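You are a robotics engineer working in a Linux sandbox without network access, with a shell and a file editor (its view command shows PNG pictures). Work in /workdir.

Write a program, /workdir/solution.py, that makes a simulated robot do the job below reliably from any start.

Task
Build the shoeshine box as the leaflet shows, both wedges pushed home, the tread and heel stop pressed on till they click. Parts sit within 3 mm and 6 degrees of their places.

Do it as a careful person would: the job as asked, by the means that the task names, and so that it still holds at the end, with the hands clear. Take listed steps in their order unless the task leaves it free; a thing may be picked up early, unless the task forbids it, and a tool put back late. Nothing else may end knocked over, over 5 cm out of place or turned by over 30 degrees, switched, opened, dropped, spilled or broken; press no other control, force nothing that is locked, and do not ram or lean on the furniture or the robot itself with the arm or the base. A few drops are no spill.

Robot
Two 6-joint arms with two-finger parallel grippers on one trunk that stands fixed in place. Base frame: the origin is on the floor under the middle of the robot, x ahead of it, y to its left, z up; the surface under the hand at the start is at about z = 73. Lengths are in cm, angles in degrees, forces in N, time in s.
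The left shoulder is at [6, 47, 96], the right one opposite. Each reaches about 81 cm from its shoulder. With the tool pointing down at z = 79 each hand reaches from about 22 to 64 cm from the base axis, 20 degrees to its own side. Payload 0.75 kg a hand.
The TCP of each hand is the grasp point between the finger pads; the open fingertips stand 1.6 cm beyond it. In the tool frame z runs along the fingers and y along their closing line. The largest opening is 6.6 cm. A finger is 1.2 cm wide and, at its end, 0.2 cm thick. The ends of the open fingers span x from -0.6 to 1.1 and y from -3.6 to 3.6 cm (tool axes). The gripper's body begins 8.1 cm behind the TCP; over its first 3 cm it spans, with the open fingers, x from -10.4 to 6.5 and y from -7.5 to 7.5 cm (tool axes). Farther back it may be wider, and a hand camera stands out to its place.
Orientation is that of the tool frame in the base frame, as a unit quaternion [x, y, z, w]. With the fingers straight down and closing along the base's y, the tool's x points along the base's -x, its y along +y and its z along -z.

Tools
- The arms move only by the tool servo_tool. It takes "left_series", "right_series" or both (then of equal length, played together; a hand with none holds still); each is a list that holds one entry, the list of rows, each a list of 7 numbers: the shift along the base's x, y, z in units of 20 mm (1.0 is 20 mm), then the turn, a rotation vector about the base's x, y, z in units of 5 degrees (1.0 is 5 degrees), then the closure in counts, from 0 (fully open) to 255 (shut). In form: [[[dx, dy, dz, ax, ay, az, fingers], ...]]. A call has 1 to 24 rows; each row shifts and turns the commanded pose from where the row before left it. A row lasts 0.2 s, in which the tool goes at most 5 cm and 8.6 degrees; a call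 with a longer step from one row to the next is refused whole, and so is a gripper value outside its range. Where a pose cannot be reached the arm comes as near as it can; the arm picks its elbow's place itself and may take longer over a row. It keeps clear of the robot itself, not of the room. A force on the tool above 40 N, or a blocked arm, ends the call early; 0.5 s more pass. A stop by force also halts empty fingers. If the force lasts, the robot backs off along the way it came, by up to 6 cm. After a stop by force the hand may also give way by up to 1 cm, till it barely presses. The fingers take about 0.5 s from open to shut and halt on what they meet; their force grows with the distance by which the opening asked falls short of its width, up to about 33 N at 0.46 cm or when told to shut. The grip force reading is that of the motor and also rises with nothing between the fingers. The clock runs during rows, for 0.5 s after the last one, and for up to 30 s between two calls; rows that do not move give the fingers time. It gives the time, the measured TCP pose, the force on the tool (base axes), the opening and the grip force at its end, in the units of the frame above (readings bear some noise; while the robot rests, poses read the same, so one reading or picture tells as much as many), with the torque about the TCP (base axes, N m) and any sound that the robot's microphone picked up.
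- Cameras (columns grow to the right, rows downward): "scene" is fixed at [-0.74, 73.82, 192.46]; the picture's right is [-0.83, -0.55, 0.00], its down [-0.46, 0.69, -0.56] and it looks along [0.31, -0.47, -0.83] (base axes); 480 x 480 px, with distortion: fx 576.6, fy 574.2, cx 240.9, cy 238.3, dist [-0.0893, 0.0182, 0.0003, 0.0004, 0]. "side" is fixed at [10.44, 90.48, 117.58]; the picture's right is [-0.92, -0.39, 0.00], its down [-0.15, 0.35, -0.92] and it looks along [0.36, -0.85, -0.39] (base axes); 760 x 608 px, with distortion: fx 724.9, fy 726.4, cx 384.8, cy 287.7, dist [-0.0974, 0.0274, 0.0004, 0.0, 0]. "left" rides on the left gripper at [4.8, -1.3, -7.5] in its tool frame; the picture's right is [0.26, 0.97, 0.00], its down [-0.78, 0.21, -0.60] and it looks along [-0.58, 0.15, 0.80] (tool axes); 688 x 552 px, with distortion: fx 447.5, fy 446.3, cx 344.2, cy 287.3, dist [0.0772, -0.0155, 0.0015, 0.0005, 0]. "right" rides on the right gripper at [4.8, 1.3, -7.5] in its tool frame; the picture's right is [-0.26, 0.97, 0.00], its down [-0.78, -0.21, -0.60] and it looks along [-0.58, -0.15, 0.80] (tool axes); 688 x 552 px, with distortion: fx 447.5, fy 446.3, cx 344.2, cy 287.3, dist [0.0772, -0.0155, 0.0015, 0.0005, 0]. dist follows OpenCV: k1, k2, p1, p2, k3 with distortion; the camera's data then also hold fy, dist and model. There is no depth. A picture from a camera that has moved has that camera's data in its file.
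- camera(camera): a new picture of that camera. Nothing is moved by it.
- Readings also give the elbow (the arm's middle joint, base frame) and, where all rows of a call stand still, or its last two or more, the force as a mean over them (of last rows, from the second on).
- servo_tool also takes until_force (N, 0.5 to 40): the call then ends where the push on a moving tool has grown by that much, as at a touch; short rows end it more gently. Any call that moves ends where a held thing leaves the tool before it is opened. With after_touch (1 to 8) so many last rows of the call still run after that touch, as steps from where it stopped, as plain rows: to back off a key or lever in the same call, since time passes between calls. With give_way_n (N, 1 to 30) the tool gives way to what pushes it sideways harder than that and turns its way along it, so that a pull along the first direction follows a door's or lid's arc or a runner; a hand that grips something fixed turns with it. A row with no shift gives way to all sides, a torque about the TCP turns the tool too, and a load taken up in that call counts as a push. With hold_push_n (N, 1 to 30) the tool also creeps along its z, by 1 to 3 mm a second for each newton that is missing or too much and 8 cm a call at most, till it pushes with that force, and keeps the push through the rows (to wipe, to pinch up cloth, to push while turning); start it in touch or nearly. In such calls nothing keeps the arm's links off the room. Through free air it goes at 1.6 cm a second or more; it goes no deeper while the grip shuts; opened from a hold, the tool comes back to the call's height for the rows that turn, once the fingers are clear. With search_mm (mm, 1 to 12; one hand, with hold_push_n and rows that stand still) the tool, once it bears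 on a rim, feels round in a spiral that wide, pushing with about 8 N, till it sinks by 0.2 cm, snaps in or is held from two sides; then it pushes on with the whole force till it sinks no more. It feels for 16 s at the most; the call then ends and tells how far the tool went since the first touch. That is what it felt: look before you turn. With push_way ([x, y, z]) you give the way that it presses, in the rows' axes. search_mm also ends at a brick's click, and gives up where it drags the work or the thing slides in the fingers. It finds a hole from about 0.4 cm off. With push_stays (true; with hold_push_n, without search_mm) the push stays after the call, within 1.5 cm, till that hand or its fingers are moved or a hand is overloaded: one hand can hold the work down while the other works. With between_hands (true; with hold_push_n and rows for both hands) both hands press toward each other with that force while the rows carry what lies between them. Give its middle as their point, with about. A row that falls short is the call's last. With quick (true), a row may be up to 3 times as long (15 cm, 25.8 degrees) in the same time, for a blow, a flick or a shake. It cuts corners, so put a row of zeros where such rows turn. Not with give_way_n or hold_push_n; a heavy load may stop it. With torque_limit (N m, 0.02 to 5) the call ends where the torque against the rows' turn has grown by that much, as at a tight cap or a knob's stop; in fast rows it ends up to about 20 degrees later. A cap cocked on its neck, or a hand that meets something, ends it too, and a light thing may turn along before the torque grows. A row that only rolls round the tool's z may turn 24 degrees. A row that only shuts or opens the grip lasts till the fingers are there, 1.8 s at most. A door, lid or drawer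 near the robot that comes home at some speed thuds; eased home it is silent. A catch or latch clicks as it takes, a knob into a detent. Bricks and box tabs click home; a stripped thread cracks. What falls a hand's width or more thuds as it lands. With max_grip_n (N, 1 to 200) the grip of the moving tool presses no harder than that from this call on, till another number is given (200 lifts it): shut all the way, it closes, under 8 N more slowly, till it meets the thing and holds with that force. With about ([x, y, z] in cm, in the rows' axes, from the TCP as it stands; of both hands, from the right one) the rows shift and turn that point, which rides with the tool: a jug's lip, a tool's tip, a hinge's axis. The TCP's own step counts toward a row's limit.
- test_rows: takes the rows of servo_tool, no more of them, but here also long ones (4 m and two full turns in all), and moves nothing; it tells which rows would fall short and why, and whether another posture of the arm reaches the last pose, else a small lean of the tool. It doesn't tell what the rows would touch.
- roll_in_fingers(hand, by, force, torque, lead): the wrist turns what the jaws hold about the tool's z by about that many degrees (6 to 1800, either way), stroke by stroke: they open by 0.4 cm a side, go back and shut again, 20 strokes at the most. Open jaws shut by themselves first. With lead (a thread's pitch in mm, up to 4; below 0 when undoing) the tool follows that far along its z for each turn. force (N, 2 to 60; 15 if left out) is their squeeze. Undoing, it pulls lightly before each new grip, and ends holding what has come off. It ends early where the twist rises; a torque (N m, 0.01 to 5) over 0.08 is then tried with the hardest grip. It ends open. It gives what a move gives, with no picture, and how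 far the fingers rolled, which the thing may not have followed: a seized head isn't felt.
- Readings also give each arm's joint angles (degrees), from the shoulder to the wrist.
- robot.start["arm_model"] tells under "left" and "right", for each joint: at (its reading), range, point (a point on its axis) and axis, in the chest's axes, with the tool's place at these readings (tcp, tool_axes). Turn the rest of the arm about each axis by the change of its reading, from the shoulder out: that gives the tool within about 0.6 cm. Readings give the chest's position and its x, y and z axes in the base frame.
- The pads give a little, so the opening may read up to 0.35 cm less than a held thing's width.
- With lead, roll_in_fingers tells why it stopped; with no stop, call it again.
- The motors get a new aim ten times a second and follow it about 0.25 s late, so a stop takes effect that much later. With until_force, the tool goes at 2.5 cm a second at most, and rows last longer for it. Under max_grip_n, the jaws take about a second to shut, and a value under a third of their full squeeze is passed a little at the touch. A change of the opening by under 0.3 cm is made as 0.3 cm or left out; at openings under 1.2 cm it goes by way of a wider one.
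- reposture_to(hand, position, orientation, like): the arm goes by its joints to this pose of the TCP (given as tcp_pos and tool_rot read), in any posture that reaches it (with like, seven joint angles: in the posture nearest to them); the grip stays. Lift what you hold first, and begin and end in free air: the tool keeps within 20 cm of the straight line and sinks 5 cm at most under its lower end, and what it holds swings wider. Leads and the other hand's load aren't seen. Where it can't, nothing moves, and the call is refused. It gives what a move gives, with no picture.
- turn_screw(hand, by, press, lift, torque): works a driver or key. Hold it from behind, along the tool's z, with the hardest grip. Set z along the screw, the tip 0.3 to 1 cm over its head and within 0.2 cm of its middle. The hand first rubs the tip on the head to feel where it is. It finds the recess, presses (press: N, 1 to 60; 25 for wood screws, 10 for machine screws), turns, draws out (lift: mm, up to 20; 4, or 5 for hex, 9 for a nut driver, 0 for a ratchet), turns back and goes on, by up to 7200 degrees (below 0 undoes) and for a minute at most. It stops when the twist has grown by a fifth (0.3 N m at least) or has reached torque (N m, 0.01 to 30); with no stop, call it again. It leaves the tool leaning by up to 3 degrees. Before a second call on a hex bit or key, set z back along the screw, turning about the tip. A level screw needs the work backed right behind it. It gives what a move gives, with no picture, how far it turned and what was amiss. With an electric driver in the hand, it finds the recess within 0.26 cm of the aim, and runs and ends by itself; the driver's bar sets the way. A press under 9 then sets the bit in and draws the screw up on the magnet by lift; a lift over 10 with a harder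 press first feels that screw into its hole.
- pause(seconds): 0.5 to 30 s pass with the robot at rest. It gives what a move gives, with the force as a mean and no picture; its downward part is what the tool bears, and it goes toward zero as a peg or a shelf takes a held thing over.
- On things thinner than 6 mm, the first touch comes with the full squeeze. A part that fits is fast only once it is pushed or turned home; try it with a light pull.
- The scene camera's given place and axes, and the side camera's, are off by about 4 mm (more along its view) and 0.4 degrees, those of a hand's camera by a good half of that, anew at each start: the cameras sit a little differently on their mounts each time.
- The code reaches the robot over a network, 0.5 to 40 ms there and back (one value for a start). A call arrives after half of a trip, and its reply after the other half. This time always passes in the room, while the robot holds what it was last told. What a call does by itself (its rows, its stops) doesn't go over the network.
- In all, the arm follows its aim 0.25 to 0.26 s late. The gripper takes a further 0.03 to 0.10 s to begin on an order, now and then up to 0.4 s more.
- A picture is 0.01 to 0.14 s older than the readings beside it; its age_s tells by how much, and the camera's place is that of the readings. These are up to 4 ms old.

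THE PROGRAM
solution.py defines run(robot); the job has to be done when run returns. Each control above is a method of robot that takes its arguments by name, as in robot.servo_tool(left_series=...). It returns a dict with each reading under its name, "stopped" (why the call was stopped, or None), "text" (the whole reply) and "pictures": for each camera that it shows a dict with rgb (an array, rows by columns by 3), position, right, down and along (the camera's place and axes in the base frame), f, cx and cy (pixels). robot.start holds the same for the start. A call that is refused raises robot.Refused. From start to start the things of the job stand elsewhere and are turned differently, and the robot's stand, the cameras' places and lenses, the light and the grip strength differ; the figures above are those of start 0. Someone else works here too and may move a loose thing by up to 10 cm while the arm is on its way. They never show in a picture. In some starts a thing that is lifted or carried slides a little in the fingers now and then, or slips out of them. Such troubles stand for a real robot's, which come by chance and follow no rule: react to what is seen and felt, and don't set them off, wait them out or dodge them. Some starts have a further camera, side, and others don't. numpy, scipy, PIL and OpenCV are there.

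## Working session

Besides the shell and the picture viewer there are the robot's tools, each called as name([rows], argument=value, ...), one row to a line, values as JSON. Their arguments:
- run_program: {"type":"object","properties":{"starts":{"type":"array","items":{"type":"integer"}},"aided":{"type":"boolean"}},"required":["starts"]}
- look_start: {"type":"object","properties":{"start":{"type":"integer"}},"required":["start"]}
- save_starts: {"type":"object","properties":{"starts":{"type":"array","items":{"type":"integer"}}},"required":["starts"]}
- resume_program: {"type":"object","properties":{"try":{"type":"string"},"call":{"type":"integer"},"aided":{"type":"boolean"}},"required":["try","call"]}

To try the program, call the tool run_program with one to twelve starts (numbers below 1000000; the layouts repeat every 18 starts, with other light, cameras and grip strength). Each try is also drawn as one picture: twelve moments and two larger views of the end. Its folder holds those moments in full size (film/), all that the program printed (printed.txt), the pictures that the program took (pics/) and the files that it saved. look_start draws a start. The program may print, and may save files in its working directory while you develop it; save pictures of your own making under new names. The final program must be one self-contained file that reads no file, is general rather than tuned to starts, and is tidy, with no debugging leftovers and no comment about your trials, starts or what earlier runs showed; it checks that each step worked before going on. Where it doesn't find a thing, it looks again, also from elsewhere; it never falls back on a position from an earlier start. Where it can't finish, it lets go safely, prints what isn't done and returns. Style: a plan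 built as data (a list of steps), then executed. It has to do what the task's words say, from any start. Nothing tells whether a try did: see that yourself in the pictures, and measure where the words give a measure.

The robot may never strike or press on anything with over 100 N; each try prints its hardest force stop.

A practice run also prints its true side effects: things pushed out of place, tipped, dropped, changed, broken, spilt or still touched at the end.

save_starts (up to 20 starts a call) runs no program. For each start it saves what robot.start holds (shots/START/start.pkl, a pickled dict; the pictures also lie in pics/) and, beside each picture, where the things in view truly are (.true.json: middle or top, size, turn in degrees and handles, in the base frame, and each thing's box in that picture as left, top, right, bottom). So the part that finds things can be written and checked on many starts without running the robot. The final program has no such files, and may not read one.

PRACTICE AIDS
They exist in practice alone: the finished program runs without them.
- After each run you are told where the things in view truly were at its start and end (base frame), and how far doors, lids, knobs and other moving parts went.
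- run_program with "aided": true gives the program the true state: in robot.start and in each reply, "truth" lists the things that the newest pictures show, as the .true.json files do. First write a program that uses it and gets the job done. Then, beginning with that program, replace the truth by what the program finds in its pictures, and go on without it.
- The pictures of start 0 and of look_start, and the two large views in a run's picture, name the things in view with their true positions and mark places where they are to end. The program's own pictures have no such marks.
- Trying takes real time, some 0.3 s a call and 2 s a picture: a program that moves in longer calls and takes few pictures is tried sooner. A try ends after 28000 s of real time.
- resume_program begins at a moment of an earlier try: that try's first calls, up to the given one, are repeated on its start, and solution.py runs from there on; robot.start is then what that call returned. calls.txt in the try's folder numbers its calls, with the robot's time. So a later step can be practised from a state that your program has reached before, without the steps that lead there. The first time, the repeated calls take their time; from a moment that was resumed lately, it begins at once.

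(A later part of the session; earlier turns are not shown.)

```bash
cd /workdir; for s in 7 17; do echo == $s; grep -v "  fit\|hint\|at grasp\|  seen\|File\|\^\^\|~~" runs/016_start$s/out.txt | cut -c1-170; done
```

```text
== 7
   0 ==== checkpoint find the kit clock 0.0 cpu 1
  56    found side board 0.87 [27.01 34.12 77.09] [ 0. -0.  1.]
  56    found floor 0.87 [46.35 -0.78 73.5 ] [ 0. -0.  1.]
  56    found bridge 0.93 [27.8  -3.53 73.46] [0. 0. 1.]
  56    found fittings board 0.83 [ 47.15 -35.35  73.84] [ 0. -0.  1.]
  56    found footrest 0.83 [ 24.32 -34.59  73.49] [0. 0. 1.]
  56    found wedge 0.91 [ 32.66 -46.28  73.82] [-0.  0.  1.]
  56    found wedge 0.88 [ 30.53 -37.05  73.79] [-0.  0.  1.]
  56    found pillar 0.8 [ 31.7  -24.47  75.75] [-0.  0.  1.]
  56    found pillar 0.7 [ 55.27 -21.43  75.73] [-0.  0.  1.]
  56    found heel stop 0.51 [ 43.71 -12.24  75.33] [-0.  1. -0.]
  56    found tread 0.84 [37.44  2.   74.46] [ 0.39 -0.3   0.87]
  56 ==== checkpoint lay the floor ready clock 109.8 cpu 61
  64 site 8.28 [42.  2.] 91.0 from [46.52 -0.8 ] -100.09 to -89.0 False
  64 move aside heel stop [ 43.71 -12.24  75.33]
  72    found heel stop 0.5 [ 44.   -12.3   75.34] [ 0.    1.   -0.02]
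  72  direct inf stop 5.08 [ 44.48 -19.99  73.64]
  72  grasp right heel stop 0.15 4.0 [-0.02  0.01 -1.  ] [ 0.  0. -1.] [ 34.06  40.92  90.52  -0.86  51.28 -56.43]
  83   closed 3.89 4.0 [ 0.03  0.01  0.1   0.01 -0.09  0.14]
  98    found heel stop 0.71 [ 44.39 -20.29  73.6 ] [0. 1. 0.]
  98 site 6.78 [42.  2.] 91.0 from [46.52 -0.8 ] -100.09 to -89.0 False
  98 move aside tread [37.44  2.   74.46]
 108    found tread 0.7 [37.38  1.95 74.5 ] [ 0.4  -0.29  0.87]
 108  direct inf stop 7.98 [ 43.17 -30.87  75.4 ]
 108  grasp right tread 2.99 4.4 [ 0.58  0.06 -0.81] [ 0.   -0.13 -0.99] [ 26.74  31.57 104.25  -9.98  50.6  -58.25]
 119   closed 3.4 4.4 [-0.   -0.    0.1   0.01 -0.14  0.07]
 139    found tread 0.72 [ 42.94 -30.87  75.34] [-0.  0.  1.]
 139 site 5.28 [42.  2.] 91.0 from [46.52 -0.8 ] -100.09 to -89.0 False
 139  drag right 0.05 13 [ -0.     0.    -1.    44.02 -13.64  75.2 ]
 146   closed 1.84 1.84 [-0.01 -0.02  0.01 -0.17  0.17  0.02]
 160 site 5.27 [42.  2.] 91.0 from [44.03  1.15] -94.41 to -89.0 False
 160  drag left 0.04 13 [-0.   -0.   -1.   44.81 14.21 75.19]
 170   closed 1.84 1.84 [-0.08  0.06  0.06  0.06  0.25 -0.17]
 180 site 2.63 [42.33  1.91] 91.6 from [42.33  1.91] -88.4 to -88.4 False
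 180 ==== checkpoint put in the end board no. 1 clock 433.0 cpu 89
 188  grasp left end board 6.2 3.0 [ 0.58 -0.17 -0.79] [ 0.02 -0.61 -0.79] [ 50.14  51.58  43.73  31.01  54.91 -47.76]
 197   closed 2.94 3.0 [-0.1   0.07 -0.05 -0.06  0.12  0.44]
 233   mouth 1.25 [-0.07  0.06  0.   -0.07  0.06 -0.  ]
 234   pecked 1.23 [-0.07  0.32 -0.01 -0.07  0.33  0.01] [15.0, -17.3, 3.8]
 244   mouth 1.69 [-0.03 -0.02 -0.01 -0.03 -0.01  0.01]
 245   pecked 1.33 [-0.2   0.31 -0.02 -0.2   0.32  0.02] [8.5, -10.3, 2.7]
 260   mouth 1.68 [ 0.2  -0.02  0.01  0.2  -0.06 -0.01]
 261   pecked 1.31 [ 0.06  0.22 -0.    0.06  0.2   0.  ] [-4.9, 4.9, -3.1]
 277   mouth 1.25 [-0.14 -0.13  0.   -0.14 -0.16 -0.  ]
 278   pecked 0.82 [-0.02 -0.03  0.   -0.02 -0.07 -0.  ] [-15.3, 18.1, -3.8]
 279   pushed 0.05 [-0.04  0.08  0.01 -0.04  0.08 -0.01] [4.1, -4.9, 0.7] []
 291  MISFIT end board [-0.03  0.04  0.16 -0.03  0.05  0.15] [-0.06 -0.09 -0.1 ]
 291 ==== checkpoint put in the end board no. 2 clock 643.7 cpu 99
 301  grasp left end board 0.0 3.0 [ 0. -0. -1.] [ 0.  0. -1.] [ 42.34  29.61  75.59   4.23  73.17 133.86]
 312   closed 2.94 3.0 [-0.08  0.08 -0.06  0.07 -0.   -0.02]
 343   mouth 1.61 [ 0.04  0.01  0.    0.04 -0.01 -0.  ]
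 344   pecked 1.28 [-0.3   0.52 -0.04 -0.3   0.55  0.04] [7.5, -6.9, 5.7]
 353   mouth 1.55 [-0.01  0.01  0.01 -0.01  0.01 -0.01]
 354   pecked 1.29 [-0.13  0.39 -0.02 -0.13  0.4   0.02] [6.6, -7.1, 5.7]
 362   mouth 1.67 [ 0.09 -0.04  0.    0.09 -0.03 -0.  ]
 363   pecked 1.3 [-0.05  0.15 -0.02 -0.05  0.17  0.02] [-0.4, 1.4, 2.3]
 377   mouth 1.61 [-0.04  0.02  0.   -0.04  0.   -0.  ]
 378   pecked 0.76 [-0.02 -0.01 -0.   -0.02 -0.02  0.  ] [5.3, -5.0, -0.5]
 379   pushed 0.13 [-0.    0.12  0.   -0.    0.12 -0.  ] [-4.4, 4.8, -2.6] []
 380   pushed 0.12 [-0.01  0.12  0.   -0.01  0.12 -0.  ] [-1.8, 1.9, 0.8] []
 381   pushed 0.1 [-0.08  0.15 -0.   -0.08  0.15  0.  ] [1.5, -0.9, 4.5] []
 393  MISFIT end board [ 0.08 -0.05  0.17  0.08 -0.03  0.14] [ 0.05 -0.25 -0.12]
 393 ==== checkpoint put in the side board no. 1 clock 822.7 cpu 106
 402  grasp left side board 1.51 0.9 [ 0.14  0.48 -0.87] [ 0.02 -0.5  -0.87] [ 39.09  50.9   62.31  33.82  48.35 -65.19]
 414   closed 0.81 0.9 [-0.   -0.08 -0.13  0.04  0.14 -0.04]
 446   mouth 3.77 [ 0.03  0.1   0.03  0.03 -0.02 -0.03]
 447   pecked 2.74 [-0.01  0.05  0.01 -0.01  0.02 -0.01] [-1.7, 1.4, -1.5]
 448   pushed 1.6 [ 0.09  0.06  0.04  0.09  0.02 -0.04] [0.6, -1.6, -3.6] []
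 449   pushed 0.62 [-0.06  0.04 -0.04 -0.06  0.06  0.04] [5.0, -3.2, -0.2] []
 450   pushed -0.07 [-0.12 -0.05 -0.06 -0.12  0.03  0.06] [-3.8, 4.3, -0.3] []
 461  MISFIT side board [-0.09 -0.02 -0.13 -0.09  0.03 -0.19] [ 0.13 -0.16 -0.13]
 461 ==== checkpoint put in the side board no. 2 clock 966.1 cpu 114
 471  grasp left side board 0.89 0.9 [ 0.07  0.25 -0.97] [ 0.01 -0.26 -0.97] [ 52.52  39.3   80.62  15.96  46.69 137.22]
 481   closed 0.81 0.9 [-0.04 -0.07  0.08 -0.27  0.03 -0.24]
 509   mouth 3.83 [ 0.03 -0.02  0.01  0.03 -0.01 -0.01]
 510   pecked 2.9 [ 0.05 -0.02 -0.01  0.05  0.09  0.01] [-3.2, 3.9, -4.1]
 511   pushed 2.08 [-0.06 -0.07 -0.01 -0.06 -0.01  0.01] [7.2, -8.9, -0.3] []
 512   pushed 1.25 [ 0.   -0.04 -0.03  0.    0.07  0.03] [1.5, -1.4, -1.5] []
 513   pushed 0.37 [-0.01 -0.12 -0.02 -0.   -0.08  0.02] [6.5, -8.4, -2.0] []
 514   pushed -0.04 [-0.08 -0.08 -0.05 -0.08 -0.06  0.05] [-2.7, 3.1, -2.0] []
 524  MISFIT side board [-0.01 -0.12 -0.1  -0.01 -0.03 -0.15] [ 0.01 -0.12 -0.23]
 524 ==== checkpoint put in the divider no. 1 clock 1104.3 cpu 121
 533  grasp left divider 1.9 0.9 [-0.11 -0.37 -0.92] [ 0.38  0.01 -0.92] [  61.43   52.69   56.67  -18.56   60.27 -107.83]
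 542   closed 0.81 0.9 [ 0.05 -0.08  0.07 -0.17 -0.1   0.12]
 569   mouth 3.86 [ 0.03 -0.01  0.02  0.03  0.06 -0.02]
 570   pecked 3.43 [-0.04  0.22 -0.03 -0.04  0.23  0.03] [0.7, -1.7, -0.2]
 577   mouth 4.03 [-0.02  0.01  0.01 -0.02  0.05 -0.01]
 578   pecked 3.32 [-0.06  0.09 -0.01 -0.06  0.07  0.01] [2.1, -4.7, 1.9]
 589   mouth 3.96 [ 0.07 -0.03 -0.01  0.07 -0.03  0.01]
 590   pecked 2.94 [ 0.05 -0.03  0.02  0.05  0.02 -0.02] [-1.6, 2.0, -2.4]
 591   pushed 1.85 [ 0.07 -0.06  0.01  0.07 -0.03 -0.01] [0.1, 0.6, -4.3] []
 592   pushed 0.88 [ 0.05 -0.03  0.01  0.05  0.03 -0.01] [0.1, -0.1, -3.1] []
 593   pushed -0.09 [-0.03 -0.02 -0.   -0.03  0.02  0.  ] [1.0, -0.1, -1.6] []
 604  MISFIT divider [ 0.01  0.04  0.02  0.01  0.07 -0.02] [ 0.1  -0.15 -0.14]
 604 ==== checkpoint put in the divider no. 2 clock 1262.0 cpu 129
 613  grasp left divider 1.12 0.9 [ 0.04  0.12 -0.99] [ 0.13  0.   -0.99] [  53.91   41.44   75.46   -2.99   57.39 -120.86]
 623   closed 0.81 0.9 [ 0.1   0.09  0.06 -0.14 -0.02  0.09]
 647   mouth 3.93 [-0.   -0.04  0.02 -0.    0.04 -0.02]
 648   pecked 2.85 [ 0.06 -0.08  0.    0.06 -0.08 -0.  ] [-3.3, 5.8, -3.5]
 649   pushed 1.84 [ 0.02 -0.02 -0.01  0.02 -0.05  0.01] [8.8, -11.3, -2.0] []
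 650   pushed 0.88 [ 0.02 -0.01 -0.    0.02 -0.06  0.  ] [4.7, -5.5, -0.1] []
 651   pushed 0.03 [ 0.04 -0.01 -0.    0.04 -0.01  0.  ] [-7.2, 9.9, -0.9] []
 662  MISFIT divider [ 0.02 -0.05  0.04  0.02 -0.04  0.03] [-0.99 -0.05 -0.01]
 662 ==== checkpoint put in the bridge clock 1389.0 cpu 135
 673  grasp left bridge 2.54 5.5 [ 0.02 -0.26 -0.97] [ 0.01 -0.26 -0.97] [ 47.08  40.18  59.98  14.76  67.09 135.72]
 683   closed 5.43 5.5 [ 0.03  0.   -0.04 -0.03  0.29 -0.14]
 707   mouth 4.86 [-0.03  0.04 -0.04 -0.03  0.01  0.04]
 708   pecked 3.48 [-0.05  0.01  0.04 -0.05  0.   -0.04] [-4.4, 5.0, -5.6]
 709   pushed 2.75 [-0.13 -0.02 -0.01 -0.13 -0.02  0.01] [-6.9, 6.6, -4.1] []
 710   pushed 2.18 [-0.14  0.01 -0.06 -0.14  0.05  0.06] [-7.6, 7.3, -3.1] []
 711   pushed 1.04 [-0.12  0.    0.02 -0.12  0.05 -0.02] [-6.0, 5.6, -4.8] []
 712   pushed 0.77 [-0.32 -0.05 -0.1  -0.32 -0.03  0.1 ] [4.6, -4.0, 2.3] []
 713   pushed 0.14 [-0.22  0.03 -0.07 -0.22  0.08  0.07] [0.7, -0.3, -1.1] []
 714   pushed 0.11 [-0.21  0.02 -0.07 -0.21  0.07  0.07] [-7.6, 7.8, -2.5] []
 715   pushed 0.11 [-0.3   0.02 -0.13 -0.3   0.05  0.13] [-4.3, 3.8, -0.4] []
 724  MISFIT bridge [-0.05 -0.05  0.06 -0.05 -0.07  0.02] [ 0.15 -0.11  0.04]
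 724 ==== checkpoint put in the wedge no. 1 clock 1519.5 cpu 142
 732  direct inf stop 9.52 [28.2  -2.91 73.  ]
 732  grasp right wedge 5.14 1.0 [-0.05 -0.25 -0.97] [ 0.    0.26 -0.97] [ 60.11  39.7   94.94  12.95  35.63 138.85]
 739   closed 0.89 1.0 [ 0.06 -0.01 -0.03  0.1  -0.13  0.14]
 761  grasp left wedge 3.8 1.0 [ 0.   -0.13 -0.99] [ 0.   -0.13 -0.99] [ 37.65  22.88  86.26  10.56  64.61 -53.17]
 775   closed 0.89 1.0 [ 0.04 -0.07  0.18 -0.26 -0.11 -0.02]
 806   mouth 4.06 [ 0.   -0.03  0.01]
 807   pecked 3.26 [-0.    0.23 -0.04] [3.9, -0.8, 0.3]
 808   pushed 3.14 [ 0.    0.45 -0.01] [1.4, 3.3, 4.1] []
 809   pushed 3.13 [-0.    0.53  0.03] [-5.1, 8.4, -0.1] []
 810   pushed 3.13 [-0.    0.58  0.02] [-7.7, 9.0, -1.3] []
 819  MISFIT wedge [-3.63  0.62  0.14] [0.4  0.28 0.53]
 819 ==== checkpoint put in the wedge no. 2 clock 1715.1 cpu 154
 827  grasp right wedge 4.97 1.0 [-0.09  0.09 -0.99] [ 0.   -0.13 -0.99] [ 45.01  36.92  63.12  -6.25  87.9  -46.17]
 835   closed 0.89 1.0 [-0.04  0.01 -0.01 -0.12  0.09  0.08]
 869   mouth 4.05 [-0.   -0.05 -0.07]
 870   pecked 3.13 [ 0.   -0.05 -0.03] [7.2, 6.4, 1.1]
 871   pushed 2.39 [-0.    0.01  0.1 ] [-6.9, -5.9, -2.7] []
 872   pushed 1.59 [-0.   -0.08  0.07] [12.1, 12.1, 3.7] []
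 873   pushed 1.01 [ 0.   -0.07  0.16] [2.4, 0.3, 0.6] []
 874   pushed 0.8 [-0.   -0.01  0.2 ] [1.6, 1.6, -0.5] []
 883  MISFIT wedge [-0.84 -0.01  0.12] [-0.32 -0.12  0.96]
 883 ==== checkpoint push the wedges home clock 1834.0 cpu 159
 886  poke left 0.95 [ 0.09 -0.49 -0.87] [ 0.02  0.87 -0.49] [ 24.61  12.55 107.    38.16  46.05   3.88]
 888  poke right 0.95 [-0.09  0.49 -0.87] [-0.62  0.65  0.43] [ 30.22  24.    89.19  31.83  62.52 -25.22]
 893   press [-0.6 -0.6] [-0.63 -0.56] [3.22 0.55] [array([-0.09,  0.63,  0.09]), array([ 0.03, -0.56,  0.15])] [[-8.3, 2.9, -1.4], [-1.2, -0.6, -0.5]] []
 894   press [-0.3 -0.3] [-0.26 -0.45] [1.56 2.21] [array([ 0.04,  0.26, -0.14]), array([ 0.05, -0.45,  0.01])] [[-4.1, 1.4, -4.5], [-4.5, -2.4, -2.7]] []
 895   press [0. 0.] [ 0.08 -0.12] [-1.43  3.51] [array([ 0.03, -0.08,  0.03]), array([-0.  , -0.12,  0.02])] [[0.9, -1.4, -1.9], [-6.7, -3.8, -2.6]] []
 896   press [0.3 0.3] [0.26 0.07] [2.41 5.15] [array([-0.03, -0.26,  0.06]), array([ 0.08,  0.08, -0.01])] [[-3.0, 2.3, -0.4], [-8.1, -5.5, -2.0]] []
 897   press [0.6 0.6] [0.32 0.26] [1.84 4.36] [array([ 0.26, -0.31, -0.05]), array([0.11, 0.26, 0.06])] [[-1.0, 1.8, -2.0], [-7.8, -4.7, -2.2]] []
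 898   press [0.9 0.9] [0.35 0.3 ] [0.01 4.57] [array([ 0.32, -0.34, -0.04]), array([ 0.24,  0.31, -0.13])] [[2.3, 0.1, -0.1], [-5.2, -4.8, 0.5]] []
 899   press [1.2 1.2] [0.42 0.27] [1.81 7.21] [array([ 0.31, -0.41, -0.01]), array([ 0.29,  0.29, -0.13])] [[4.9, 2.0, -0.2], [-4.3, -7.4, 0.2]] []
 900   press [1.5 1.5] [0.49 0.28] [3.48 3.59] [array([ 0.33, -0.48, -0.03]), array([ 0.36,  0.3 , -0.11])] [[3.0, 3.6, 0.6], [2.2, -3.5, -0.7]] []
 901   press [1.8 1.8] [0.55 0.32] [6.49 2.35] [array([ 0.24, -0.54, -0.05]), array([ 0.46,  0.34, -0.1 ])] [[0.2, 6.5, -0.8], [5.7, -2.1, 0.2]] []
 902   press [2.1 2.1] [0.57 0.36] [7.65 2.07] [array([ 0.24, -0.56, -0.05]), array([ 0.49,  0.38, -0.05])] [[-1.4, 7.6, -0.8], [6.2, -1.8, -0.1]] []
 903   press [2.4 2.4] [0.62 0.4 ] [10.46  3.32] [array([ 0.31, -0.61, -0.03]), array([ 0.48,  0.42, -0.03])] [[-4.4, 10.3, 0.6], [9.8, -2.9, 0.0]] []
 904   press [2.7 2.7] [0.67 0.4 ] [11.79  3.87] [array([ 0.42, -0.66,  0.01]), array([ 0.46,  0.42, -0.06])] [[-5.1, 11.6, 0.2], [10.9, -3.4, -0.6]] []
 905   press [3. 3.] [0.71 0.37] [10.68  7.27] [array([ 0.42, -0.69,  0.01]), array([0.32, 0.38, 0.04])] [[3.0, 10.8, 2.8], [8.7, -6.9, 0.4]] []
 906   press [3.3 3.3] [0.72 0.43] [10.15  8.32] [array([ 0.4 , -0.71, -0.07]), array([0.39, 0.45, 0.06])] [[6.3, 10.4, 2.1], [5.0, -8.1, -4.1]] []
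 907   press [3.6 3.6] [0.76 0.45] [9.03 7.31] [array([ 0.43, -0.74, -0.07]), array([0.35, 0.47, 0.06])] [[9.6, 9.4, 0.2], [9.5, -6.9, -1.4]] []
 908   press [3.9 3.6] [0.83 0.47] [9.99 5.91] [array([ 0.46, -0.81,  0.02]), array([0.28, 0.49, 0.1 ])] [[8.0, 10.3, 1.9], [14.2, -5.3, 1.6]] []
 919  MISFIT wedge [-0.36 -0.05  0.09] [-0.27 -0.53  2.06]
 926  MISFIT wedge [-3.69  0.58  0.07] [ 0.77 -0.17  2.29]
 926 ==== checkpoint put in the pillar no. 1 clock 1912.4 cpu 161
put in the pillar no. 1: the left arm finds no way back
 926 Traceback (most recent call last):
    transfer = bring_within_reach(shop, part, pose, shifts)
    shop.inspect(part)
    self.park(other)
    raise Trouble(f"the {arm.side} arm finds no way back")
<run_path>.Trouble: the left arm finds no way back

 926 ==== checkpoint put in the pillar no. 1 clock 1912.4 cpu 165
put in the pillar no. 1: the left arm finds no way back
 926 Traceback (most recent call last):
    shop.take_stock()
    self.park(arm)
    raise Trouble(f"the {arm.side} arm finds no way back")
<run_path>.Trouble: the left arm finds no way back

 926 ==== checkpoint end clock 1912.4 cpu 166
Traceback (most recent call last):
<run_path>.Trouble: the left arm finds no way back
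== 17
   0 ==== checkpoint find the kit clock 0.0 cpu 1
  56    found side board 0.88 [24.64 37.27 77.47] [0. 0. 1.]
  56    found floor 0.9 [45.08  8.65 74.18] [ 0. -0.  1.]
  56    found bridge 0.93 [25.9  -0.76 73.81] [-0. -0.  1.]
  56    found fittings board 0.87 [ 46.5  -30.69  74.68] [-0.  0.  1.]
  56    found footrest 0.62 [ 26.97 -31.23  73.79] [-0.  0.  1.]
  56    found wedge 0.93 [44.31 -9.93 73.82] [ 0. -0.  1.]
  56    found wedge 0.94 [ 33.15 -11.68  73.8 ] [ 0. -0.  1.]
  56    found pillar 0.8 [ 53.72 -11.77  75.72] [-0.  0.  1.]
  56    found pillar 0.86 [ 47.79 -14.99  75.77] [-0. -0.  1.]
  56    found heel stop 0.79 [ 32.75 -17.44  73.68] [ 0.  1. -0.]
  56    found tread 0.85 [ 25.7  -23.49  74.46] [-0.21 -0.14  0.97]
  56 ==== checkpoint lay the floor ready clock 109.7 cpu 52
  64 site 7.01 [41.  7.] 91.0 from [44.9   8.63] -77.45 to -89.0 False
  73 move aside heel stop [ 32.75 -17.44  73.68]
  79    found heel stop 0.66 [ 32.7  -17.42  73.68] [ 0.02  1.   -0.02]
  79  direct inf stop 6.8 [ 33.95 -18.88  73.64]
  79  grasp right heel stop 0.64 4.0 [ 0.02  0.01 -1.  ] [-0. -0. -1.] [  45.33   31.94  109.71   -4.19   37.26 -113.29]
  88   closed 3.91 4.0 [-0.    0.07  0.04  0.09 -0.09  0.4 ]
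 104    found heel stop 0.68 [ 34.33 -19.06  73.67] [ 0.01  1.   -0.08]
 104 site 7.01 [41.  7.] 91.0 from [44.9   8.63] -77.45 to -89.0 False
 110  rake bridge right [ 1.5   0.05 -0.  ]
 125 site 7.01 [41.  7.] 91.0 from [44.9   8.63] -77.45 to -89.0 False
 125 move aside wedge [44.31 -9.93 73.82]
 131  direct inf stop 43.84 [ 40.41 -13.54  73.  ]
 131  grasp right wedge 3.36 1.0 [-0.   -0.01 -1.  ] [ 0.  0. -1.] [ 47.21  45.65  81.6   -3.97  51.68 -41.06]
 139   closed 0.9 1.0 [ 0.05 -0.03 -0.04 -0.16 -0.22  0.03]
 158 site 6.59 [41.  5.] 91.0 from [44.9   8.63] -77.45 to -89.0 False
 158 move aside wedge [ 33.15 -11.68  73.8 ]
 167  direct inf stop 13.0 [26.79 22.97 73.  ]
 167  grasp left wedge 6.17 1.0 [-0.12 -0.48 -0.87] [ 0.    0.5  -0.87] [ 59.17  38.39 102.72 -10.56  64.8  -15.55]
 180   closed 0.9 1.0 [ 0.02  0.02 -0.13  0.04 -0.16  0.22]
 198 site 5.09 [41.  5.] 91.0 from [44.9   8.63] -77.45 to -89.0 False
 198  drag left 0.0 13 [-0.   -0.   -1.   41.84 21.35 75.14]
lay the floor ready: the floor is not where it was
 200 Traceback (most recent call last):
    step.do(shop)
    drag(shop, floor, way)
    shop.reach_for(arm, floor, grasp)
    raise Trouble(f"the {thing.kind.name} is not where it was")
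<run_path>.Trouble: the floor is not where it was

 200 ==== checkpoint lay the floor ready clock 484.9 cpu 99
 252    stock [('side board', np.float64(0.89), 352), ('side board', np.float64(0.89), 424), ('divider', np.float64(0.94), 278), ('divider', np.float64(0.92), 322), ('end
 252    found floor 0.86 [47.22 10.56 73.85] [-0. -0.  1.]
 252    found pillar 0.77 [ 53.71 -11.76  75.75] [-0. -0.  1.]
 252 ==== checkpoint lay the floor ready clock 588.9 cpu 112
 259 site 5.44 [41.  5.] 91.0 from [47.11 10.52] -77.52 to -89.0 False
 259 move aside wedge [ 40.57 -13.55  73.83]
 268  direct inf stop 7.73 [ 37.11 -13.05  73.  ]
 268  grasp right wedge 3.58 1.0 [ 0.01  0.   -1.  ] [ 0.  0. -1.] [50.39 38.21 97.1  -4.1  43.66 52.31]
 276   closed 0.9 1.0 [-0.05 -0.06 -0.1  -0.11  0.12  0.15]
 293 site 4.54 [41.  3.] 91.0 from [47.11 10.52] -77.52 to -89.0 False
 293  drag left 0.27 13 [ 0.25  0.06 -0.97 44.28 23.3  75.29]
 301   closed 1.84 1.84 [ 0.13  0.01 -0.05  0.24 -0.03 -0.03]
 314 site 4.27 [41.  3.] 91.0 from [42.68  3.74] -83.98 to -89.0 False
 314  drag left 0.0 13 [-0.   -0.   -1.   41.09 16.73 75.16]
 323   closed 1.84 1.84 [ 0.02 -0.    0.05  0.01 -0.04 -0.3 ]
 334 site 3.07 [42.26  3.49] 94.33 from [42.26  3.49] -85.67 to -85.67 False
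 334 ==== checkpoint put in the end board no. 1 clock 790.9 cpu 133
 343  grasp left end board 4.9 3.0 [ 0.61 -0.04 -0.79] [ 0.05 -0.61 -0.79] [ 47.9   46.45  53.88  32.62  49.88 135.85]
 352   closed 2.94 3.0 [ 0.05 -0.01  0.03  0.01 -0.05 -0.04]
 389   mouth 1.4 [ 0.01  0.07  0.    0.01  0.02 -0.  ]
 390   pecked 1.3 [ 0.    0.36 -0.01  0.    0.34  0.01] [-4.1, 4.3, -3.0]
 400   mouth 1.68 [ 0.01 -0.02 -0.    0.01 -0.01  0.  ]
 401   pecked 1.24 [-0.21  0.44 -0.01 -0.21  0.39  0.01] [14.4, -17.0, 0.0]
 413   mouth 1.95 [-0.11  0.2  -0.02 -0.11  0.21  0.02]
 414   pecked 1.2 [-0.    0.44 -0.02 -0.    0.4   0.02] [8.1, -11.0, -1.0]
 426   mouth 1.7 [-0.07  0.01 -0.   -0.07  0.03  0.  ]
 427   pecked 1.26 [-0.01  0.19  0.   -0.01  0.18 -0.  ] [6.3, -7.2, -2.0]
 442   mouth 1.47 [ 0.08  0.12  0.01  0.08  0.14 -0.01]
 443   pecked 1.24 [-0.21  0.22 -0.01 -0.21  0.16  0.01] [-3.9, 3.6, -1.5]
 454   mouth 1.31 [ 0.05 -0.05  0.    0.05 -0.05 -0.  ]
 455   pecked 0.81 [ 0.1  -0.01 -0.01  0.1   0.01  0.01] [8.6, -9.4, -0.7]
 456   pushed 0.47 [ 0.09 -0.03  0.    0.09 -0.04 -0.  ] [-11.6, 10.8, -2.7] []
 457   pushed 0.05 [ 0.08 -0.03 -0.    0.08 -0.02  0.  ] [11.7, -11.8, 0.0] []
 468  MISFIT end board [0.06 0.   0.06 0.06 0.01 0.07] [-0.02  0.11 -0.11]
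 468 ==== checkpoint put in the end board no. 2 clock 1064.4 cpu 145
 477  grasp left end board 0.0 3.0 [ 0. -0. -1.] [ 0.  0. -1.] [ 40.35  26.3   81.07   5.07  71.16 140.31]
 486   closed 2.94 3.0 [-0.05  0.14  0.08  0.11 -0.17  0.03]
 518   mouth 1.49 [ 0.1  -0.05  0.01  0.1  -0.   -0.01]
 519   pecked 0.53 [ 0.08 -0.    0.02  0.08  0.02 -0.02] [5.4, -4.6, -1.2]
 520   pushed 0.08 [-0.1   0.24 -0.01 -0.1   0.25  0.01] [6.3, -5.5, 4.9] []
 521   pushed 0.08 [-0.15  0.29 -0.02 -0.14  0.3   0.02] [1.8, -2.5, 2.1] []
 522   pushed 0.08 [-0.13  0.33 -0.02 -0.13  0.35  0.02] [3.3, -3.0, 3.8] []
 532  MISFIT end board [ 0.03 -0.    0.12  0.03 -0.    0.1 ] [-0.03 -0.13 -0.02]
 532 ==== checkpoint put in the side board no. 1 clock 1174.0 cpu 149
 543  grasp left side board 0.96 0.9 [ 0.02  0.38 -0.92] [ 0.03 -0.38 -0.92] [ 38.62  49.59  62.17  24.97  52.38 -51.38]
 552   closed 0.83 0.9 [ 0.03  0.03  0.08 -0.15 -0.16 -0.06]
 582   mouth 4.01 [ 0.01 -0.04 -0.02  0.01 -0.    0.02]
 583   pecked 2.88 [ 0.01  0.    0.01  0.01 -0.05 -0.01] [-3.5, 2.6, -1.5]
 584   pushed 1.98 [-0.01  0.03 -0.01 -0.01  0.    0.01] [2.2, -1.9, -2.2] []
 585   pushed 1.03 [-0.02  0.04  0.01 -0.02 -0.   -0.01] [6.3, -4.9, -3.1] []
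 586   pushed 0.08 [-0.04 -0.01 -0.03 -0.04 -0.01  0.03] [6.4, -4.9, -2.9] []
 587   pushed -0.08 [-0.08 -0.01 -0.03 -0.08 -0.01  0.03] [-10.6, 7.8, -0.5] []
 596  MISFIT side board [-0.03 -0.04 -0.14 -0.03 -0.21 -0.16] [ 0.22 -0.03  0.42]
 596 ==== checkpoint put in the side board no. 2 clock 1308.2 cpu 156
 605  grasp left side board 2.06 0.9 [ 0.02  0.38 -0.92] [ 0.02 -0.38 -0.92] [ 49.36  34.75  90.8   26.47  36.3  -46.48]
 615   closed 0.83 0.9 [-0.02  0.03 -0.07  0.06 -0.25  0.02]
 648   mouth 3.71 [ 0.03  0.05  0.01  0.03  0.02 -0.01]
 649   pecked 2.77 [ 0.04  0.04  0.    0.04  0.05 -0.  ] [-4.8, 5.8, -3.4]
 650   pushed 1.88 [-0.02  0.08 -0.01 -0.02  0.1   0.01] [-2.3, 3.1, -2.5] []
 651   pushed 1.0 [ 0.    0.1   0.03  0.01  0.04 -0.03] [-6.5, 6.7, -1.7] []
 652   pushed 0.13 [ 0.02  0.09 -0.03  0.02  0.1   0.03] [-1.4, 1.7, -1.4] []
 653   pushed -0.11 [-0.04  0.04 -0.01 -0.04  0.1   0.01] [3.5, -1.9, 0.6] []
 665  MISFIT side board [-0.01  0.04 -0.09 -0.01 -0.   -0.11] [-0.01 -0.06  0.1 ]
 665 ==== checkpoint put in the divider no. 1 clock 1462.8 cpu 163
 673  grasp left divider 1.51 0.9 [-0.03 -0.38 -0.92] [ 0.38  0.03 -0.92] [  59.71   49.86   62.08  -18.54   58.8  -100.28]
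 683   closed 0.81 0.9 [ 0.01  0.03  0.04 -0.01  0.08 -0.08]
 711   mouth 3.78 [ 0.04 -0.03  0.04  0.04 -0.02 -0.04]
 712   pecked 2.96 [ 0.03 -0.02  0.    0.03  0.01 -0.  ] [1.7, -2.4, -1.4]
 713   pushed 2.22 [-0.05  0.04 -0.01 -0.05  0.02  0.01] [-1.1, 2.0, -2.0] []
 714   pushed 1.44 [ 0.01 -0.02  0.    0.01 -0.04 -0.  ] [-4.3, 8.7, -1.8] []
 715   pushed 0.67 [-0.02  0.02 -0.01 -0.02  0.03  0.01] [-1.7, 4.4, -0.9] []
 716   pushed 0.02 [-0.07  0.05 -0.02 -0.07  0.04  0.02] [-2.0, 3.8, 0.6] []
 727  MISFIT divider [-0.01  0.08  0.01 -0.01  0.04 -0.01] [ 0.15 -0.07  0.22]
 727 ==== checkpoint put in the divider no. 2 clock 1591.6 cpu 170
 738  grasp left divider 1.13 0.9 [ 0.01  0.13 -0.99] [ 0.13  0.01 -0.99] [  52.13   38.85   80.36   -2.5    55.48 -114.17]
 747   closed 0.81 0.9 [ 0.03  0.06  0.1   0.15 -0.24  0.13]
 778   mouth 3.84 [ 0.04 -0.04  0.01  0.04 -0.03 -0.01]
 779   pecked 3.05 [-0.03 -0.03  0.   -0.03 -0.01 -0.  ] [0.6, 0.1, -2.5]
 780   pushed 2.52 [ 0.04 -0.09 -0.02  0.04 -0.05  0.02] [-7.5, 9.8, -0.7] []
 781   pushed 1.62 [-0.03 -0.07 -0.   -0.03 -0.04  0.  ] [3.6, -3.1, -1.2] []
 782   pushed 0.94 [-0.07 -0.02 -0.02 -0.07  0.03  0.02] [1.5, -2.4, -0.7] []
 783   pushed 0.02 [-0.   -0.07  0.   -0.   -0.04 -0.  ] [-4.6, 5.5, -2.1] []
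 792  MISFIT divider [ 0.01 -0.04 -0.02  0.01 -0.09 -0.03] [-0.08 -0.05  0.22]
 792 ==== checkpoint put in the bridge clock 1715.1 cpu 176
 802  grasp left bridge 1.38 5.5 [ 0.01 -0.26 -0.97] [ 0.02 -0.26 -0.97] [ 45.41  37.43  64.68  15.29  64.96 -37.89]
 814   closed 5.45 5.5 [ 0.04 -0.16  0.21 -0.4  -0.2   0.06]
 842   mouth 4.56 [-0.01  0.01 -0.04 -0.01 -0.    0.04]
 843   pecked 4.01 [-0.05 -0.03 -0.04 -0.05  0.05  0.04] [5.3, -6.6, -0.9]
 855   mouth 4.72 [ 0.03  0.03  0.03  0.03 -0.01 -0.03]
 856   pecked 3.66 [-0.01  0.03 -0.01 -0.01  0.09  0.01] [-1.2, 0.7, -2.4]
 857   pushed 2.33 [-0.03 -0.03  0.07 -0.03  0.03 -0.07] [7.5, -8.5, -2.5] []
 858   pushed 1.65 [-0.14 -0.04 -0.03 -0.14 -0.02  0.03] [6.9, -8.8, 1.0] []
 859   pushed 0.72 [-0.12  0.07 -0.   -0.12 -0.01  0.  ] [-0.1, 0.0, -1.5] []
 860   pushed 0.08 [-0.27 -0.08 -0.1  -0.27  0.01  0.1 ] [3.4, -3.9, 1.5] []
 861   pushed 0.08 [-0.25 -0.08 -0.1  -0.25  0.01  0.1 ] [3.9, -3.2, 0.4] []
 862   pushed 0.04 [-0.09 -0.04 -0.1  -0.09 -0.01  0.1 ] [-4.7, 4.6, -1.1] []
 873  MISFIT bridge [-0.08 -0.02  0.07 -0.08 -0.04  0.03] [-0.07 -0.08  0.04]
 873 ==== checkpoint put in the wedge no. 1 clock 1888.3 cpu 183
 881  grasp left wedge 4.45 1.0 [-0.    0.13 -0.99] [ 0.01 -0.13 -0.99] [ 35.16  19.16  92.22  11.43  62.42 132.25]
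 891   closed 0.9 1.0 [-0.01  0.06 -0.06  0.21 -0.06  0.13]
 920   mouth 3.98 [0.   0.01 0.09]
 921   pecked 3.06 [-0.    0.02 -0.06] [4.5, -2.4, -0.4]
 922   pushed 2.06 [0.   0.03 0.03] [1.9, -1.4, 0.7] []
 923   pushed 1.14 [-0.    0.05  0.17] [1.7, -1.6, 0.8] []
 924   pushed 0.55 [-0.    0.04  0.13] [-3.8, 3.8, -2.3] []
 933  MISFIT wedge [-0.67  0.06  0.09] [ 0.36  0.13 -0.1 ]
 933 ==== checkpoint put in the wedge no. 2 clock 2007.0 cpu 188
 939  grasp right wedge 6.03 1.0 [ 0.5   0.01 -0.87] [-0.04  0.5  -0.87] [ 35.2   25.66  87.47  27.83  53.91 -73.19]
 947   closed 0.9 1.0 [ 0.1  -0.    0.1   0.34  0.02 -0.29]
 978   mouth 3.97 [0.   0.03 0.05]
 979   pecked 3.15 [-0.   -0.03 -0.06] [7.2, 4.0, 0.3]
 980   pushed 2.42 [ 0.    0.04 -0.01] [-5.8, -4.7, -2.6] []
 981   pushed 1.64 [ 0.   -0.04  0.12] [-0.3, 0.5, -0.9] []
 982   pushed 0.93 [-0.   -0.15  0.15] [9.4, 4.3, 3.5] []
 983   pushed 0.72 [-0.   -0.06  0.14] [-6.1, -5.5, -2.5] []
 994  MISFIT wedge [-0.79 -0.02  0.09] [-0.47  0.12  0.2 ]
 994 ==== checkpoint push the wedges home clock 2126.5 cpu 194
 997  poke left 0.36 [ 0.09 -0.49 -0.87] [ 0.02  0.87 -0.49] [ 26.24  11.2  108.8   38.68  44.43  11.  ]
 999  poke right 0.36 [-0.09  0.49 -0.87] [-0.98 -0.17  0.  ] [ 33.28  25.87  86.35  28.42  58.35 -79.58]
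1006   press [-0.6 -0.6] [-0.74 -0.46] [ 2.65 -3.14] [array([-0.07,  0.74, -0.17]), array([-0.  , -0.46,  0.05])] [[-3.5, 2.4, -2.8], [6.8, 3.7, 1.0]] []
1007   press [-0.3 -0.3] [-0.3  -0.33] [ 1.92 -1.52] [array([-0.06,  0.29,  0.08]), array([ 0.11, -0.32, -0.  ])] [[-3.1, 1.7, -1.2], [3.4, 1.8, -0.1]] []
1008   press [0. 0.] [-0.08 -0.02] [2.4  4.23] [array([ 0.08,  0.08, -0.01]), array([-0.08, -0.02,  0.02])] [[-4.1, 2.1, -0.4], [-5.6, -4.7, -2.3]] []
1009   press [0.3 0.3] [0.39 0.31] [-0.93 -0.49] [array([ 0.07, -0.39,  0.01]), array([ 0.02,  0.31, -0.04])] [[-0.9, -1.0, -1.4], [1.3, 0.6, 0.4]] []
1010   press [0.6 0.6] [0.44 0.48] [-0.99  1.63] [array([ 0.12, -0.43, -0.18]), array([ 0.05,  0.49, -0.07])] [[4.0, -0.7, -2.2], [1.7, -1.5, -0.7]] []
1011   press [0.9 0.9] [0.53 0.5 ] [0.52 0.49] [array([ 0.24, -0.52, -0.02]), array([0.22, 0.52, 0.11])] [[3.8, 0.8, -1.0], [2.4, -0.3, 0.5]] []
1012   press [1.2 1.2] [0.61 0.48] [ 1.37 -2.2 ] [array([ 0.4 , -0.58,  0.13]), array([0.3 , 0.51, 0.04])] [[3.0, 1.6, 1.3], [6.1, 2.7, 1.4]] []
1013   press [1.5 1.5] [0.68 0.47] [2.79 5.27] [array([ 0.46, -0.65,  0.11]), array([ 0.19,  0.48, -0.15])] [[2.7, 3.0, 1.0], [-2.6, -5.5, -2.9]] []
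1014   press [1.8 1.8] [0.71 0.48] [8.26 5.35] [array([ 0.31, -0.69, -0.06]), array([ 0.25,  0.5 , -0.11])] [[-2.5, 8.1, 0.5], [-2.8, -5.6, -1.3]] []
1015   press [2.1 2.1] [0.79 0.48] [7.75 4.77] [array([ 0.37, -0.76,  0.04]), array([ 0.34,  0.51, -0.01])] [[-3.7, 7.5, 0.7], [2.3, -4.6, -0.9]] []
1016   press [2.4 2.4] [0.85 0.47] [9.06 1.91] [array([ 0.41, -0.82,  0.02]), array([ 0.45,  0.51, -0.01])] [[-1.2, 9.0, 2.4], [10.1, -1.1, 1.1]] []
1017   press [2.7 2.7] [0.92 0.48] [10.08  9.09] [array([ 0.43, -0.9 ,  0.02]), array([ 0.32,  0.51, -0.29])] [[1.2, 10.2, 1.1], [0.3, -9.1, -4.0]] []
1018   press [3. 3.] [1.01 0.47] [12.53  8.16] [array([ 0.44, -0.98,  0.02]), array([ 0.35,  0.5 , -0.26])] [[0.4, 12.6, 3.2], [3.6, -7.9, -0.8]] []
1019   press [3.3 3.3] [1.08 0.48] [10.17  7.75] [array([ 0.47, -1.05, -0.  ]), array([0.34, 0.51, 0.  ])] [[4.1, 10.5, 2.9], [7.1, -7.2, -0.8]] []
1020   press [3.6 3.6] [1.12 0.51] [12.28  8.6 ] [array([ 0.46, -1.09, -0.03]), array([0.37, 0.54, 0.01])] [[2.4, 12.5, 4.0], [5.3, -8.2, 0.5]] []
1021   press [3.9 3.6] [1.22 0.49] [13.7   6.79] [array([ 0.48, -1.19, -0.06]), array([ 0.15,  0.51, -0.12])] [[2.1, 13.9, 3.6], [10.0, -6.0, 0.0]] []
1022   press [4.2 3.6] [1.27 0.53] [12.07 10.7 ] [array([ 0.4 , -1.24, -0.08]), array([-0.04,  0.53, -0.01])] [[8.1, 12.7, 2.2], [1.7, -10.6, -2.9]] []
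1023   press [4.5 3.6] [1.4  0.51] [11.97  9.78] [array([ 0.4 , -1.37, -0.11]), array([-0.1 ,  0.51,  0.  ])] [[8.1, 12.6, 3.8], [2.6, -9.6, -1.4]] []
push the wedges home: the box is not where it was
1033 Traceback (most recent call last):
    return Step(name, lambda shop: press_home(shop, *kinds),
    misfit(shop, part)
    measure_box(shop, views, groups=[Group([part], spread(part.pose, 0.12 + 0.15 * np.abs(joint.way), np.full(3, 8 / max(part.kind.reach, 4))))])
    raise Trouble("the box is not where it was")
<run_path>.Trouble: the box is not where it was

1033 ==== checkpoint push the wedges home clock 2194.2 cpu 195
1087    found side board 0.45 None None
1087    stock []
1087    stock []
1087    found floor 0.45 None None
1087    found bridge 0.52 [ 64.96 -16.04  73.85] [-0.  0.  1.]
1087    found side board 0.45 None None
1087    found side board 0.45 None None
1087    found divider 0.45 [18.84 16.52 76.43] [-0. -0. -1.]
1087    found divider 0.45 None None
1087    found end board 0.45 None None
1087    found end board 0.45 None None
1087    found wedge 0.59 [ 64.83 -24.95  73.74] [0. 0. 1.]
1087    found wedge 0.57 [ 65.66 -28.75  73.53] [-0.  1. -0.]
1087    found pillar 0.76 [ 53.71 -11.76  75.76] [-0.   -0.01  1.  ]
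1087 ==== checkpoint lay the floor ready clock 2303.7 cpu 317
lay the floor ready: the floor is not found
1087 Traceback (most recent call last):
    step.do(shop)
    floor, bridge, cleared = shop.needed(FLOOR)[0], shop.needed(BRIDGE)[0], []
    raise Trouble(f"the {kind.name} is not found")
<run_path>.Trouble: the floor is not found

1087 ==== checkpoint end clock 2303.7 cpu 317
NOT DONE ['lay the floor ready', 'put in the end board no. 1', 'put in the end board no. 2', 'put in the side board no. 1', 'put in the side board no. 2', 'put in the div
```

```bash
cd /workdir
cat > /tmp/t.py <<'E'
exec(open('dev/lab.py').read())
L=readlog('runs/016_start17/log.pkl')
for i,(n,kw,r) in enumerate(L):
    if 1005<=i<=1033 and n!='camera' and (i>1022 or i%2): print(i,{k[0]:len(v[0]) for k,v in kw.items() if 'series' in k},r.get('left_opening'),r.get('left_tcp_pos'),r.get('left_wrist_force'),r.get('right_tcp_pos'),[ (t['name'][:5],t['centre'],t['yaw']) for t in r.get('truth',[]) if 'wedge' in t['name'] or 'floor' in t['name']])
print(L[1021][2]['left_joint angles'],L[1008][2]['left_joint angles'],L[1021][2]['right_joint angles'],L[1008][2]['right_joint angles'])
E
python /tmp/t.py
```

```text
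1005 {'r': 4} 0.0 [41.94, 20.69, 92.69] [-0.9, 0.1, -0.5] [43.63, -13.75, 91.29] [('box f', [42.5, 3.2, 73.8], 94.0), ('red w', [43.5, -8.8, 90.4], -86.0), ('red w', [41.7, 15.1, 90.4], 94.0)]
1007 {'l': 3, 'r': 3} 0.0 [42.03, 19.77, 92.76] [-3.1, 1.7, -1.2] [43.69, -12.97, 91.25] [('box f', [42.5, 3.2, 73.8], 94.0), ('red w', [43.5, -8.8, 90.4], -86.0), ('red w', [41.7, 15.1, 90.4], 94.0)]
1009 {'l': 3, 'r': 3} 0.0 [42.14, 19.1, 92.69] [-0.9, -1.0, -1.4] [43.6, -12.33, 91.21] [('box f', [42.5, 3.2, 73.8], 94.0), ('red w', [43.5, -8.6, 90.4], -85.0), ('red w', [41.7, 15.0, 90.4], 93.0)]
1011 {'l': 3, 'r': 3} 0.0 [42.31, 18.95, 92.67] [3.8, 0.8, -1.0] [43.8, -12.11, 91.37] [('box f', [42.5, 3.2, 73.8], 94.0), ('red w', [43.4, -8.5, 90.4], -85.0), ('red w', [41.7, 14.9, 90.4], 92.0)]
1013 {'l': 3, 'r': 3} 0.0 [42.51, 18.83, 92.8] [2.7, 3.0, 1.0] [43.77, -12.14, 91.12] [('box f', [42.5, 3.2, 73.8], 94.0), ('red w', [43.4, -8.5, 90.4], -85.0), ('red w', [41.7, 14.8, 90.4], 92.0)]
1015 {'l': 3, 'r': 3} 0.0 [42.4, 18.7, 92.72] [-3.7, 7.5, 0.7] [43.91, -12.11, 91.26] [('box f', [42.5, 3.2, 73.8], 94.0), ('red w', [43.4, -8.5, 90.4], -85.0), ('red w', [41.8, 14.7, 90.4], 92.0)]
1017 {'l': 3, 'r': 3} 0.0 [42.45, 18.58, 92.7] [1.2, 10.2, 1.1] [43.88, -12.11, 91.0] [('box f', [42.5, 3.2, 73.8], 94.0), ('red w', [43.4, -8.5, 90.4], -84.0), ('red w', [41.8, 14.5, 90.4], 93.0)]
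1019 {'l': 3, 'r': 3} 0.0 [42.47, 18.43, 92.67] [4.1, 10.5, 2.9] [43.89, -12.09, 91.31] [('box f', [42.5, 3.2, 73.8], 94.0), ('red w', [43.4, -8.5, 90.4], -84.0), ('red w', [41.8, 14.4, 90.4], 93.0)]
1021 {'l': 3, 'r': 3} 0.0 [42.46, 18.28, 92.61] [2.1, 13.9, 3.6] [43.7, -12.09, 91.2] [('box f', [42.5, 3.2, 73.8], 94.0), ('red w', [43.4, -8.5, 90.4], -84.0), ('red w', [41.8, 14.3, 90.4], 93.0)]
1023 {'l': 3, 'r': 3} 0.0 [42.35, 18.09, 92.55] [8.1, 12.6, 3.8] [43.45, -12.09, 91.32] [('box f', [42.5, 3.1, 73.8], 94.0), ('red w', [43.4, -8.5, 90.4], -84.0), ('red w', [41.8, 14.1, 90.4], 94.0)]
1024 {'l': 4, 'r': 4} 0.0 [42.11, 18.6, 92.57] [9.3, -7.7, 0.1] [43.49, -13.07, 91.23] [('box f', [42.5, 3.2, 73.8], 94.0), ('red w', [43.3, -8.1, 90.4], -83.0), ('red w', [41.6, 14.6, 90.4], 95.0)]
1025 {'l': 9} 0.0 [41.47, 19.62, 95.69] [5.8, -5.1, -11.3] [43.5, -13.06, 91.24] [('box f', [41.8, 6.2, 74.0], 95.0), ('red w', [42.9, -6.7, 90.4], -83.0), ('red w', [41.0, 15.8, 93.1], 95.0)]
1026 {'r': 9} 0.0 [41.52, 19.69, 95.7] [5.2, -5.3, -9.4] [43.57, -14.17, 95.75] [('box f', [41.8, 6.3, 74.0], 95.0), ('red w', [42.9, -6.7, 90.4], -83.0), ('red w', [41.0, 15.9, 93.2], 95.0)]
1029 {'r': 2} 0.0 [41.54, 19.72, 95.72] [4.8, -4.9, -9.6] [43.58, -14.17, 95.76] [('box f', [41.8, 6.3, 74.0], 95.0), ('red w', [42.9, -6.8, 90.4], -83.0), ('red w', [41.0, 15.9, 93.2], 95.0)]
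1030 {'r': 22} 0.0 [41.59, 19.8, 95.8] [3.8, -3.3, -8.1] [37.39, 9.56, 95.98] [('box f', [41.8, 6.3, 74.0], 95.0), ('red w', [42.9, -6.8, 90.4], -83.0), ('red w', [41.1, 16.0, 93.2], 95.0)]
1032 {'r': 23} 0.0 [41.64, 19.9, 95.88] [4.1, -3.0, -9.3] [32.97, 12.14, 93.44] [('box f', [41.9, 6.3, 74.0], 95.0), ('red w', [42.9, -6.8, 90.4], -83.0), ('red w', [41.2, 16.1, 93.3], 95.0)]
[28.6, 11.8, 0.0, 107.7, 35.9, 41.7, 17.9] [26.0, 11.4, 0.0, 108.7, 39.0, 44.6, 10.9] [34.5, 25.8, 0.0, 86.2, 26.3, 56.6, -74.1] [33.3, 25.7, 0.0, 86.5, 28.4, 58.3, -79.5]
```

```bash
cd /workdir; cat > /tmp/t.py <<'E'
exec(open('dev/lab.py').read())
L=readlog('runs/016_start17/log.pkl')
for i in (1005,1009,1013,1017,1021,1023,1024,1025):
    r=L[i][2]; print(i,r['left_finger_force'],[ (t['name'][:5],t['centre'],t['tilt']) for t in r.get('truth',[]) if 'bridge' in t['name'] or 'end' in t['name'] or 'wedge' in t['name']])
shop,_=restore('runs/016_start17/ck994.pkl')
V=runviews('016_start17',shop.rig.calibration)
ks=[k for k in V if 1025<k<1034]; print(ks)
a=shop.arms[0]; q=readq(L[1023][2],'left'); print(carry(a.linkage.forward(q),TIP_CORNERS)); a=shop.arms[1]; q=readq(L[1023][2],'right'); print(carry(a.linkage.forward(q),TIP_CORNERS)); print([(t.kind.name,t.middle) for t in shop.box if t.kind in(WEDGE,BRIDGE)])
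p=carry(shop.arms[0].linkage.forward(readq(L[1030][2],'left')),TIP*Z)
sheet([crop(V[k],cv2.resize(V[k].rgb[...,::-1],None,fx=3,fy=3,interpolation=cv2.INTER_CUBIC),p,80,3)[::-1,::-1] for k in ks if V[k].project(p[None])[1][0]],3)
E
python /tmp/t.py
```

```text
1005 21.9 [('end b', [41.7, 14.6, 83.0], 0), ('end b', [43.4, -8.3, 83.0], 0), ('bridg', [42.6, 3.2, 88.9], 0), ('red w', [43.5, -8.8, 90.4], 0), ('red w', [41.7, 15.1, 90.4], 0)]
1009 21.9 [('end b', [41.7, 14.6, 83.0], 0), ('end b', [43.4, -8.3, 83.0], 0), ('bridg', [42.6, 3.2, 88.9], 0), ('red w', [43.5, -8.6, 90.4], 0), ('red w', [41.7, 15.0, 90.4], 0)]
1013 21.8 [('end b', [41.7, 14.6, 83.0], 0), ('end b', [43.4, -8.3, 83.0], 0), ('bridg', [42.6, 3.1, 88.9], 0), ('red w', [43.4, -8.5, 90.4], 0), ('red w', [41.7, 14.8, 90.4], 0)]
1017 21.7 [('end b', [41.7, 14.5, 83.0], 1), ('end b', [43.4, -8.3, 83.0], 0), ('bridg', [42.6, 3.1, 88.9], 0), ('red w', [43.4, -8.5, 90.4], 0), ('red w', [41.8, 14.5, 90.4], 0)]
1021 21.9 [('end b', [41.7, 14.5, 83.0], 1), ('end b', [43.4, -8.4, 83.0], 0), ('bridg', [42.6, 2.9, 88.9], 0), ('red w', [43.4, -8.5, 90.4], 0), ('red w', [41.8, 14.3, 90.4], 0)]
1023 22.7 [('end b', [41.7, 14.5, 83.0], 1), ('end b', [43.4, -8.4, 83.0], 1), ('bridg', [42.6, 2.9, 88.9], 0), ('red w', [43.4, -8.5, 90.4], 0), ('red w', [41.8, 14.1, 90.4], 0)]
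1024 23.4 [('end b', [41.6, 14.7, 83.0], 0), ('end b', [43.4, -8.2, 83.0], 1), ('bridg', [42.5, 3.3, 88.9], 0), ('red w', [43.3, -8.1, 90.4], 0), ('red w', [41.6, 14.6, 90.4], 0)]
1025 23.5 [('end b', [40.8, 16.7, 85.8], 6), ('end b', [42.8, -6.0, 83.0], 5), ('bridg', [41.9, 4.8, 90.3], 7), ('red w', [42.9, -6.7, 90.4], 7), ('red w', [41.0, 15.8, 93.1], 7)]
[1027, 1028, 1031, 1033]
[[42.17 17.28 90.31]
 [41.03 17.17 90.19]]
[[ 43.3  -10.77  90.69]
 [ 43.42 -11.78  90.14]]
[('bridge', array([42.33,  3.53, 88.82])), ('wedge', array([41.42, 15.62, 90.29])), ('wedge', array([43.2 , -8.48, 90.32]))]
```

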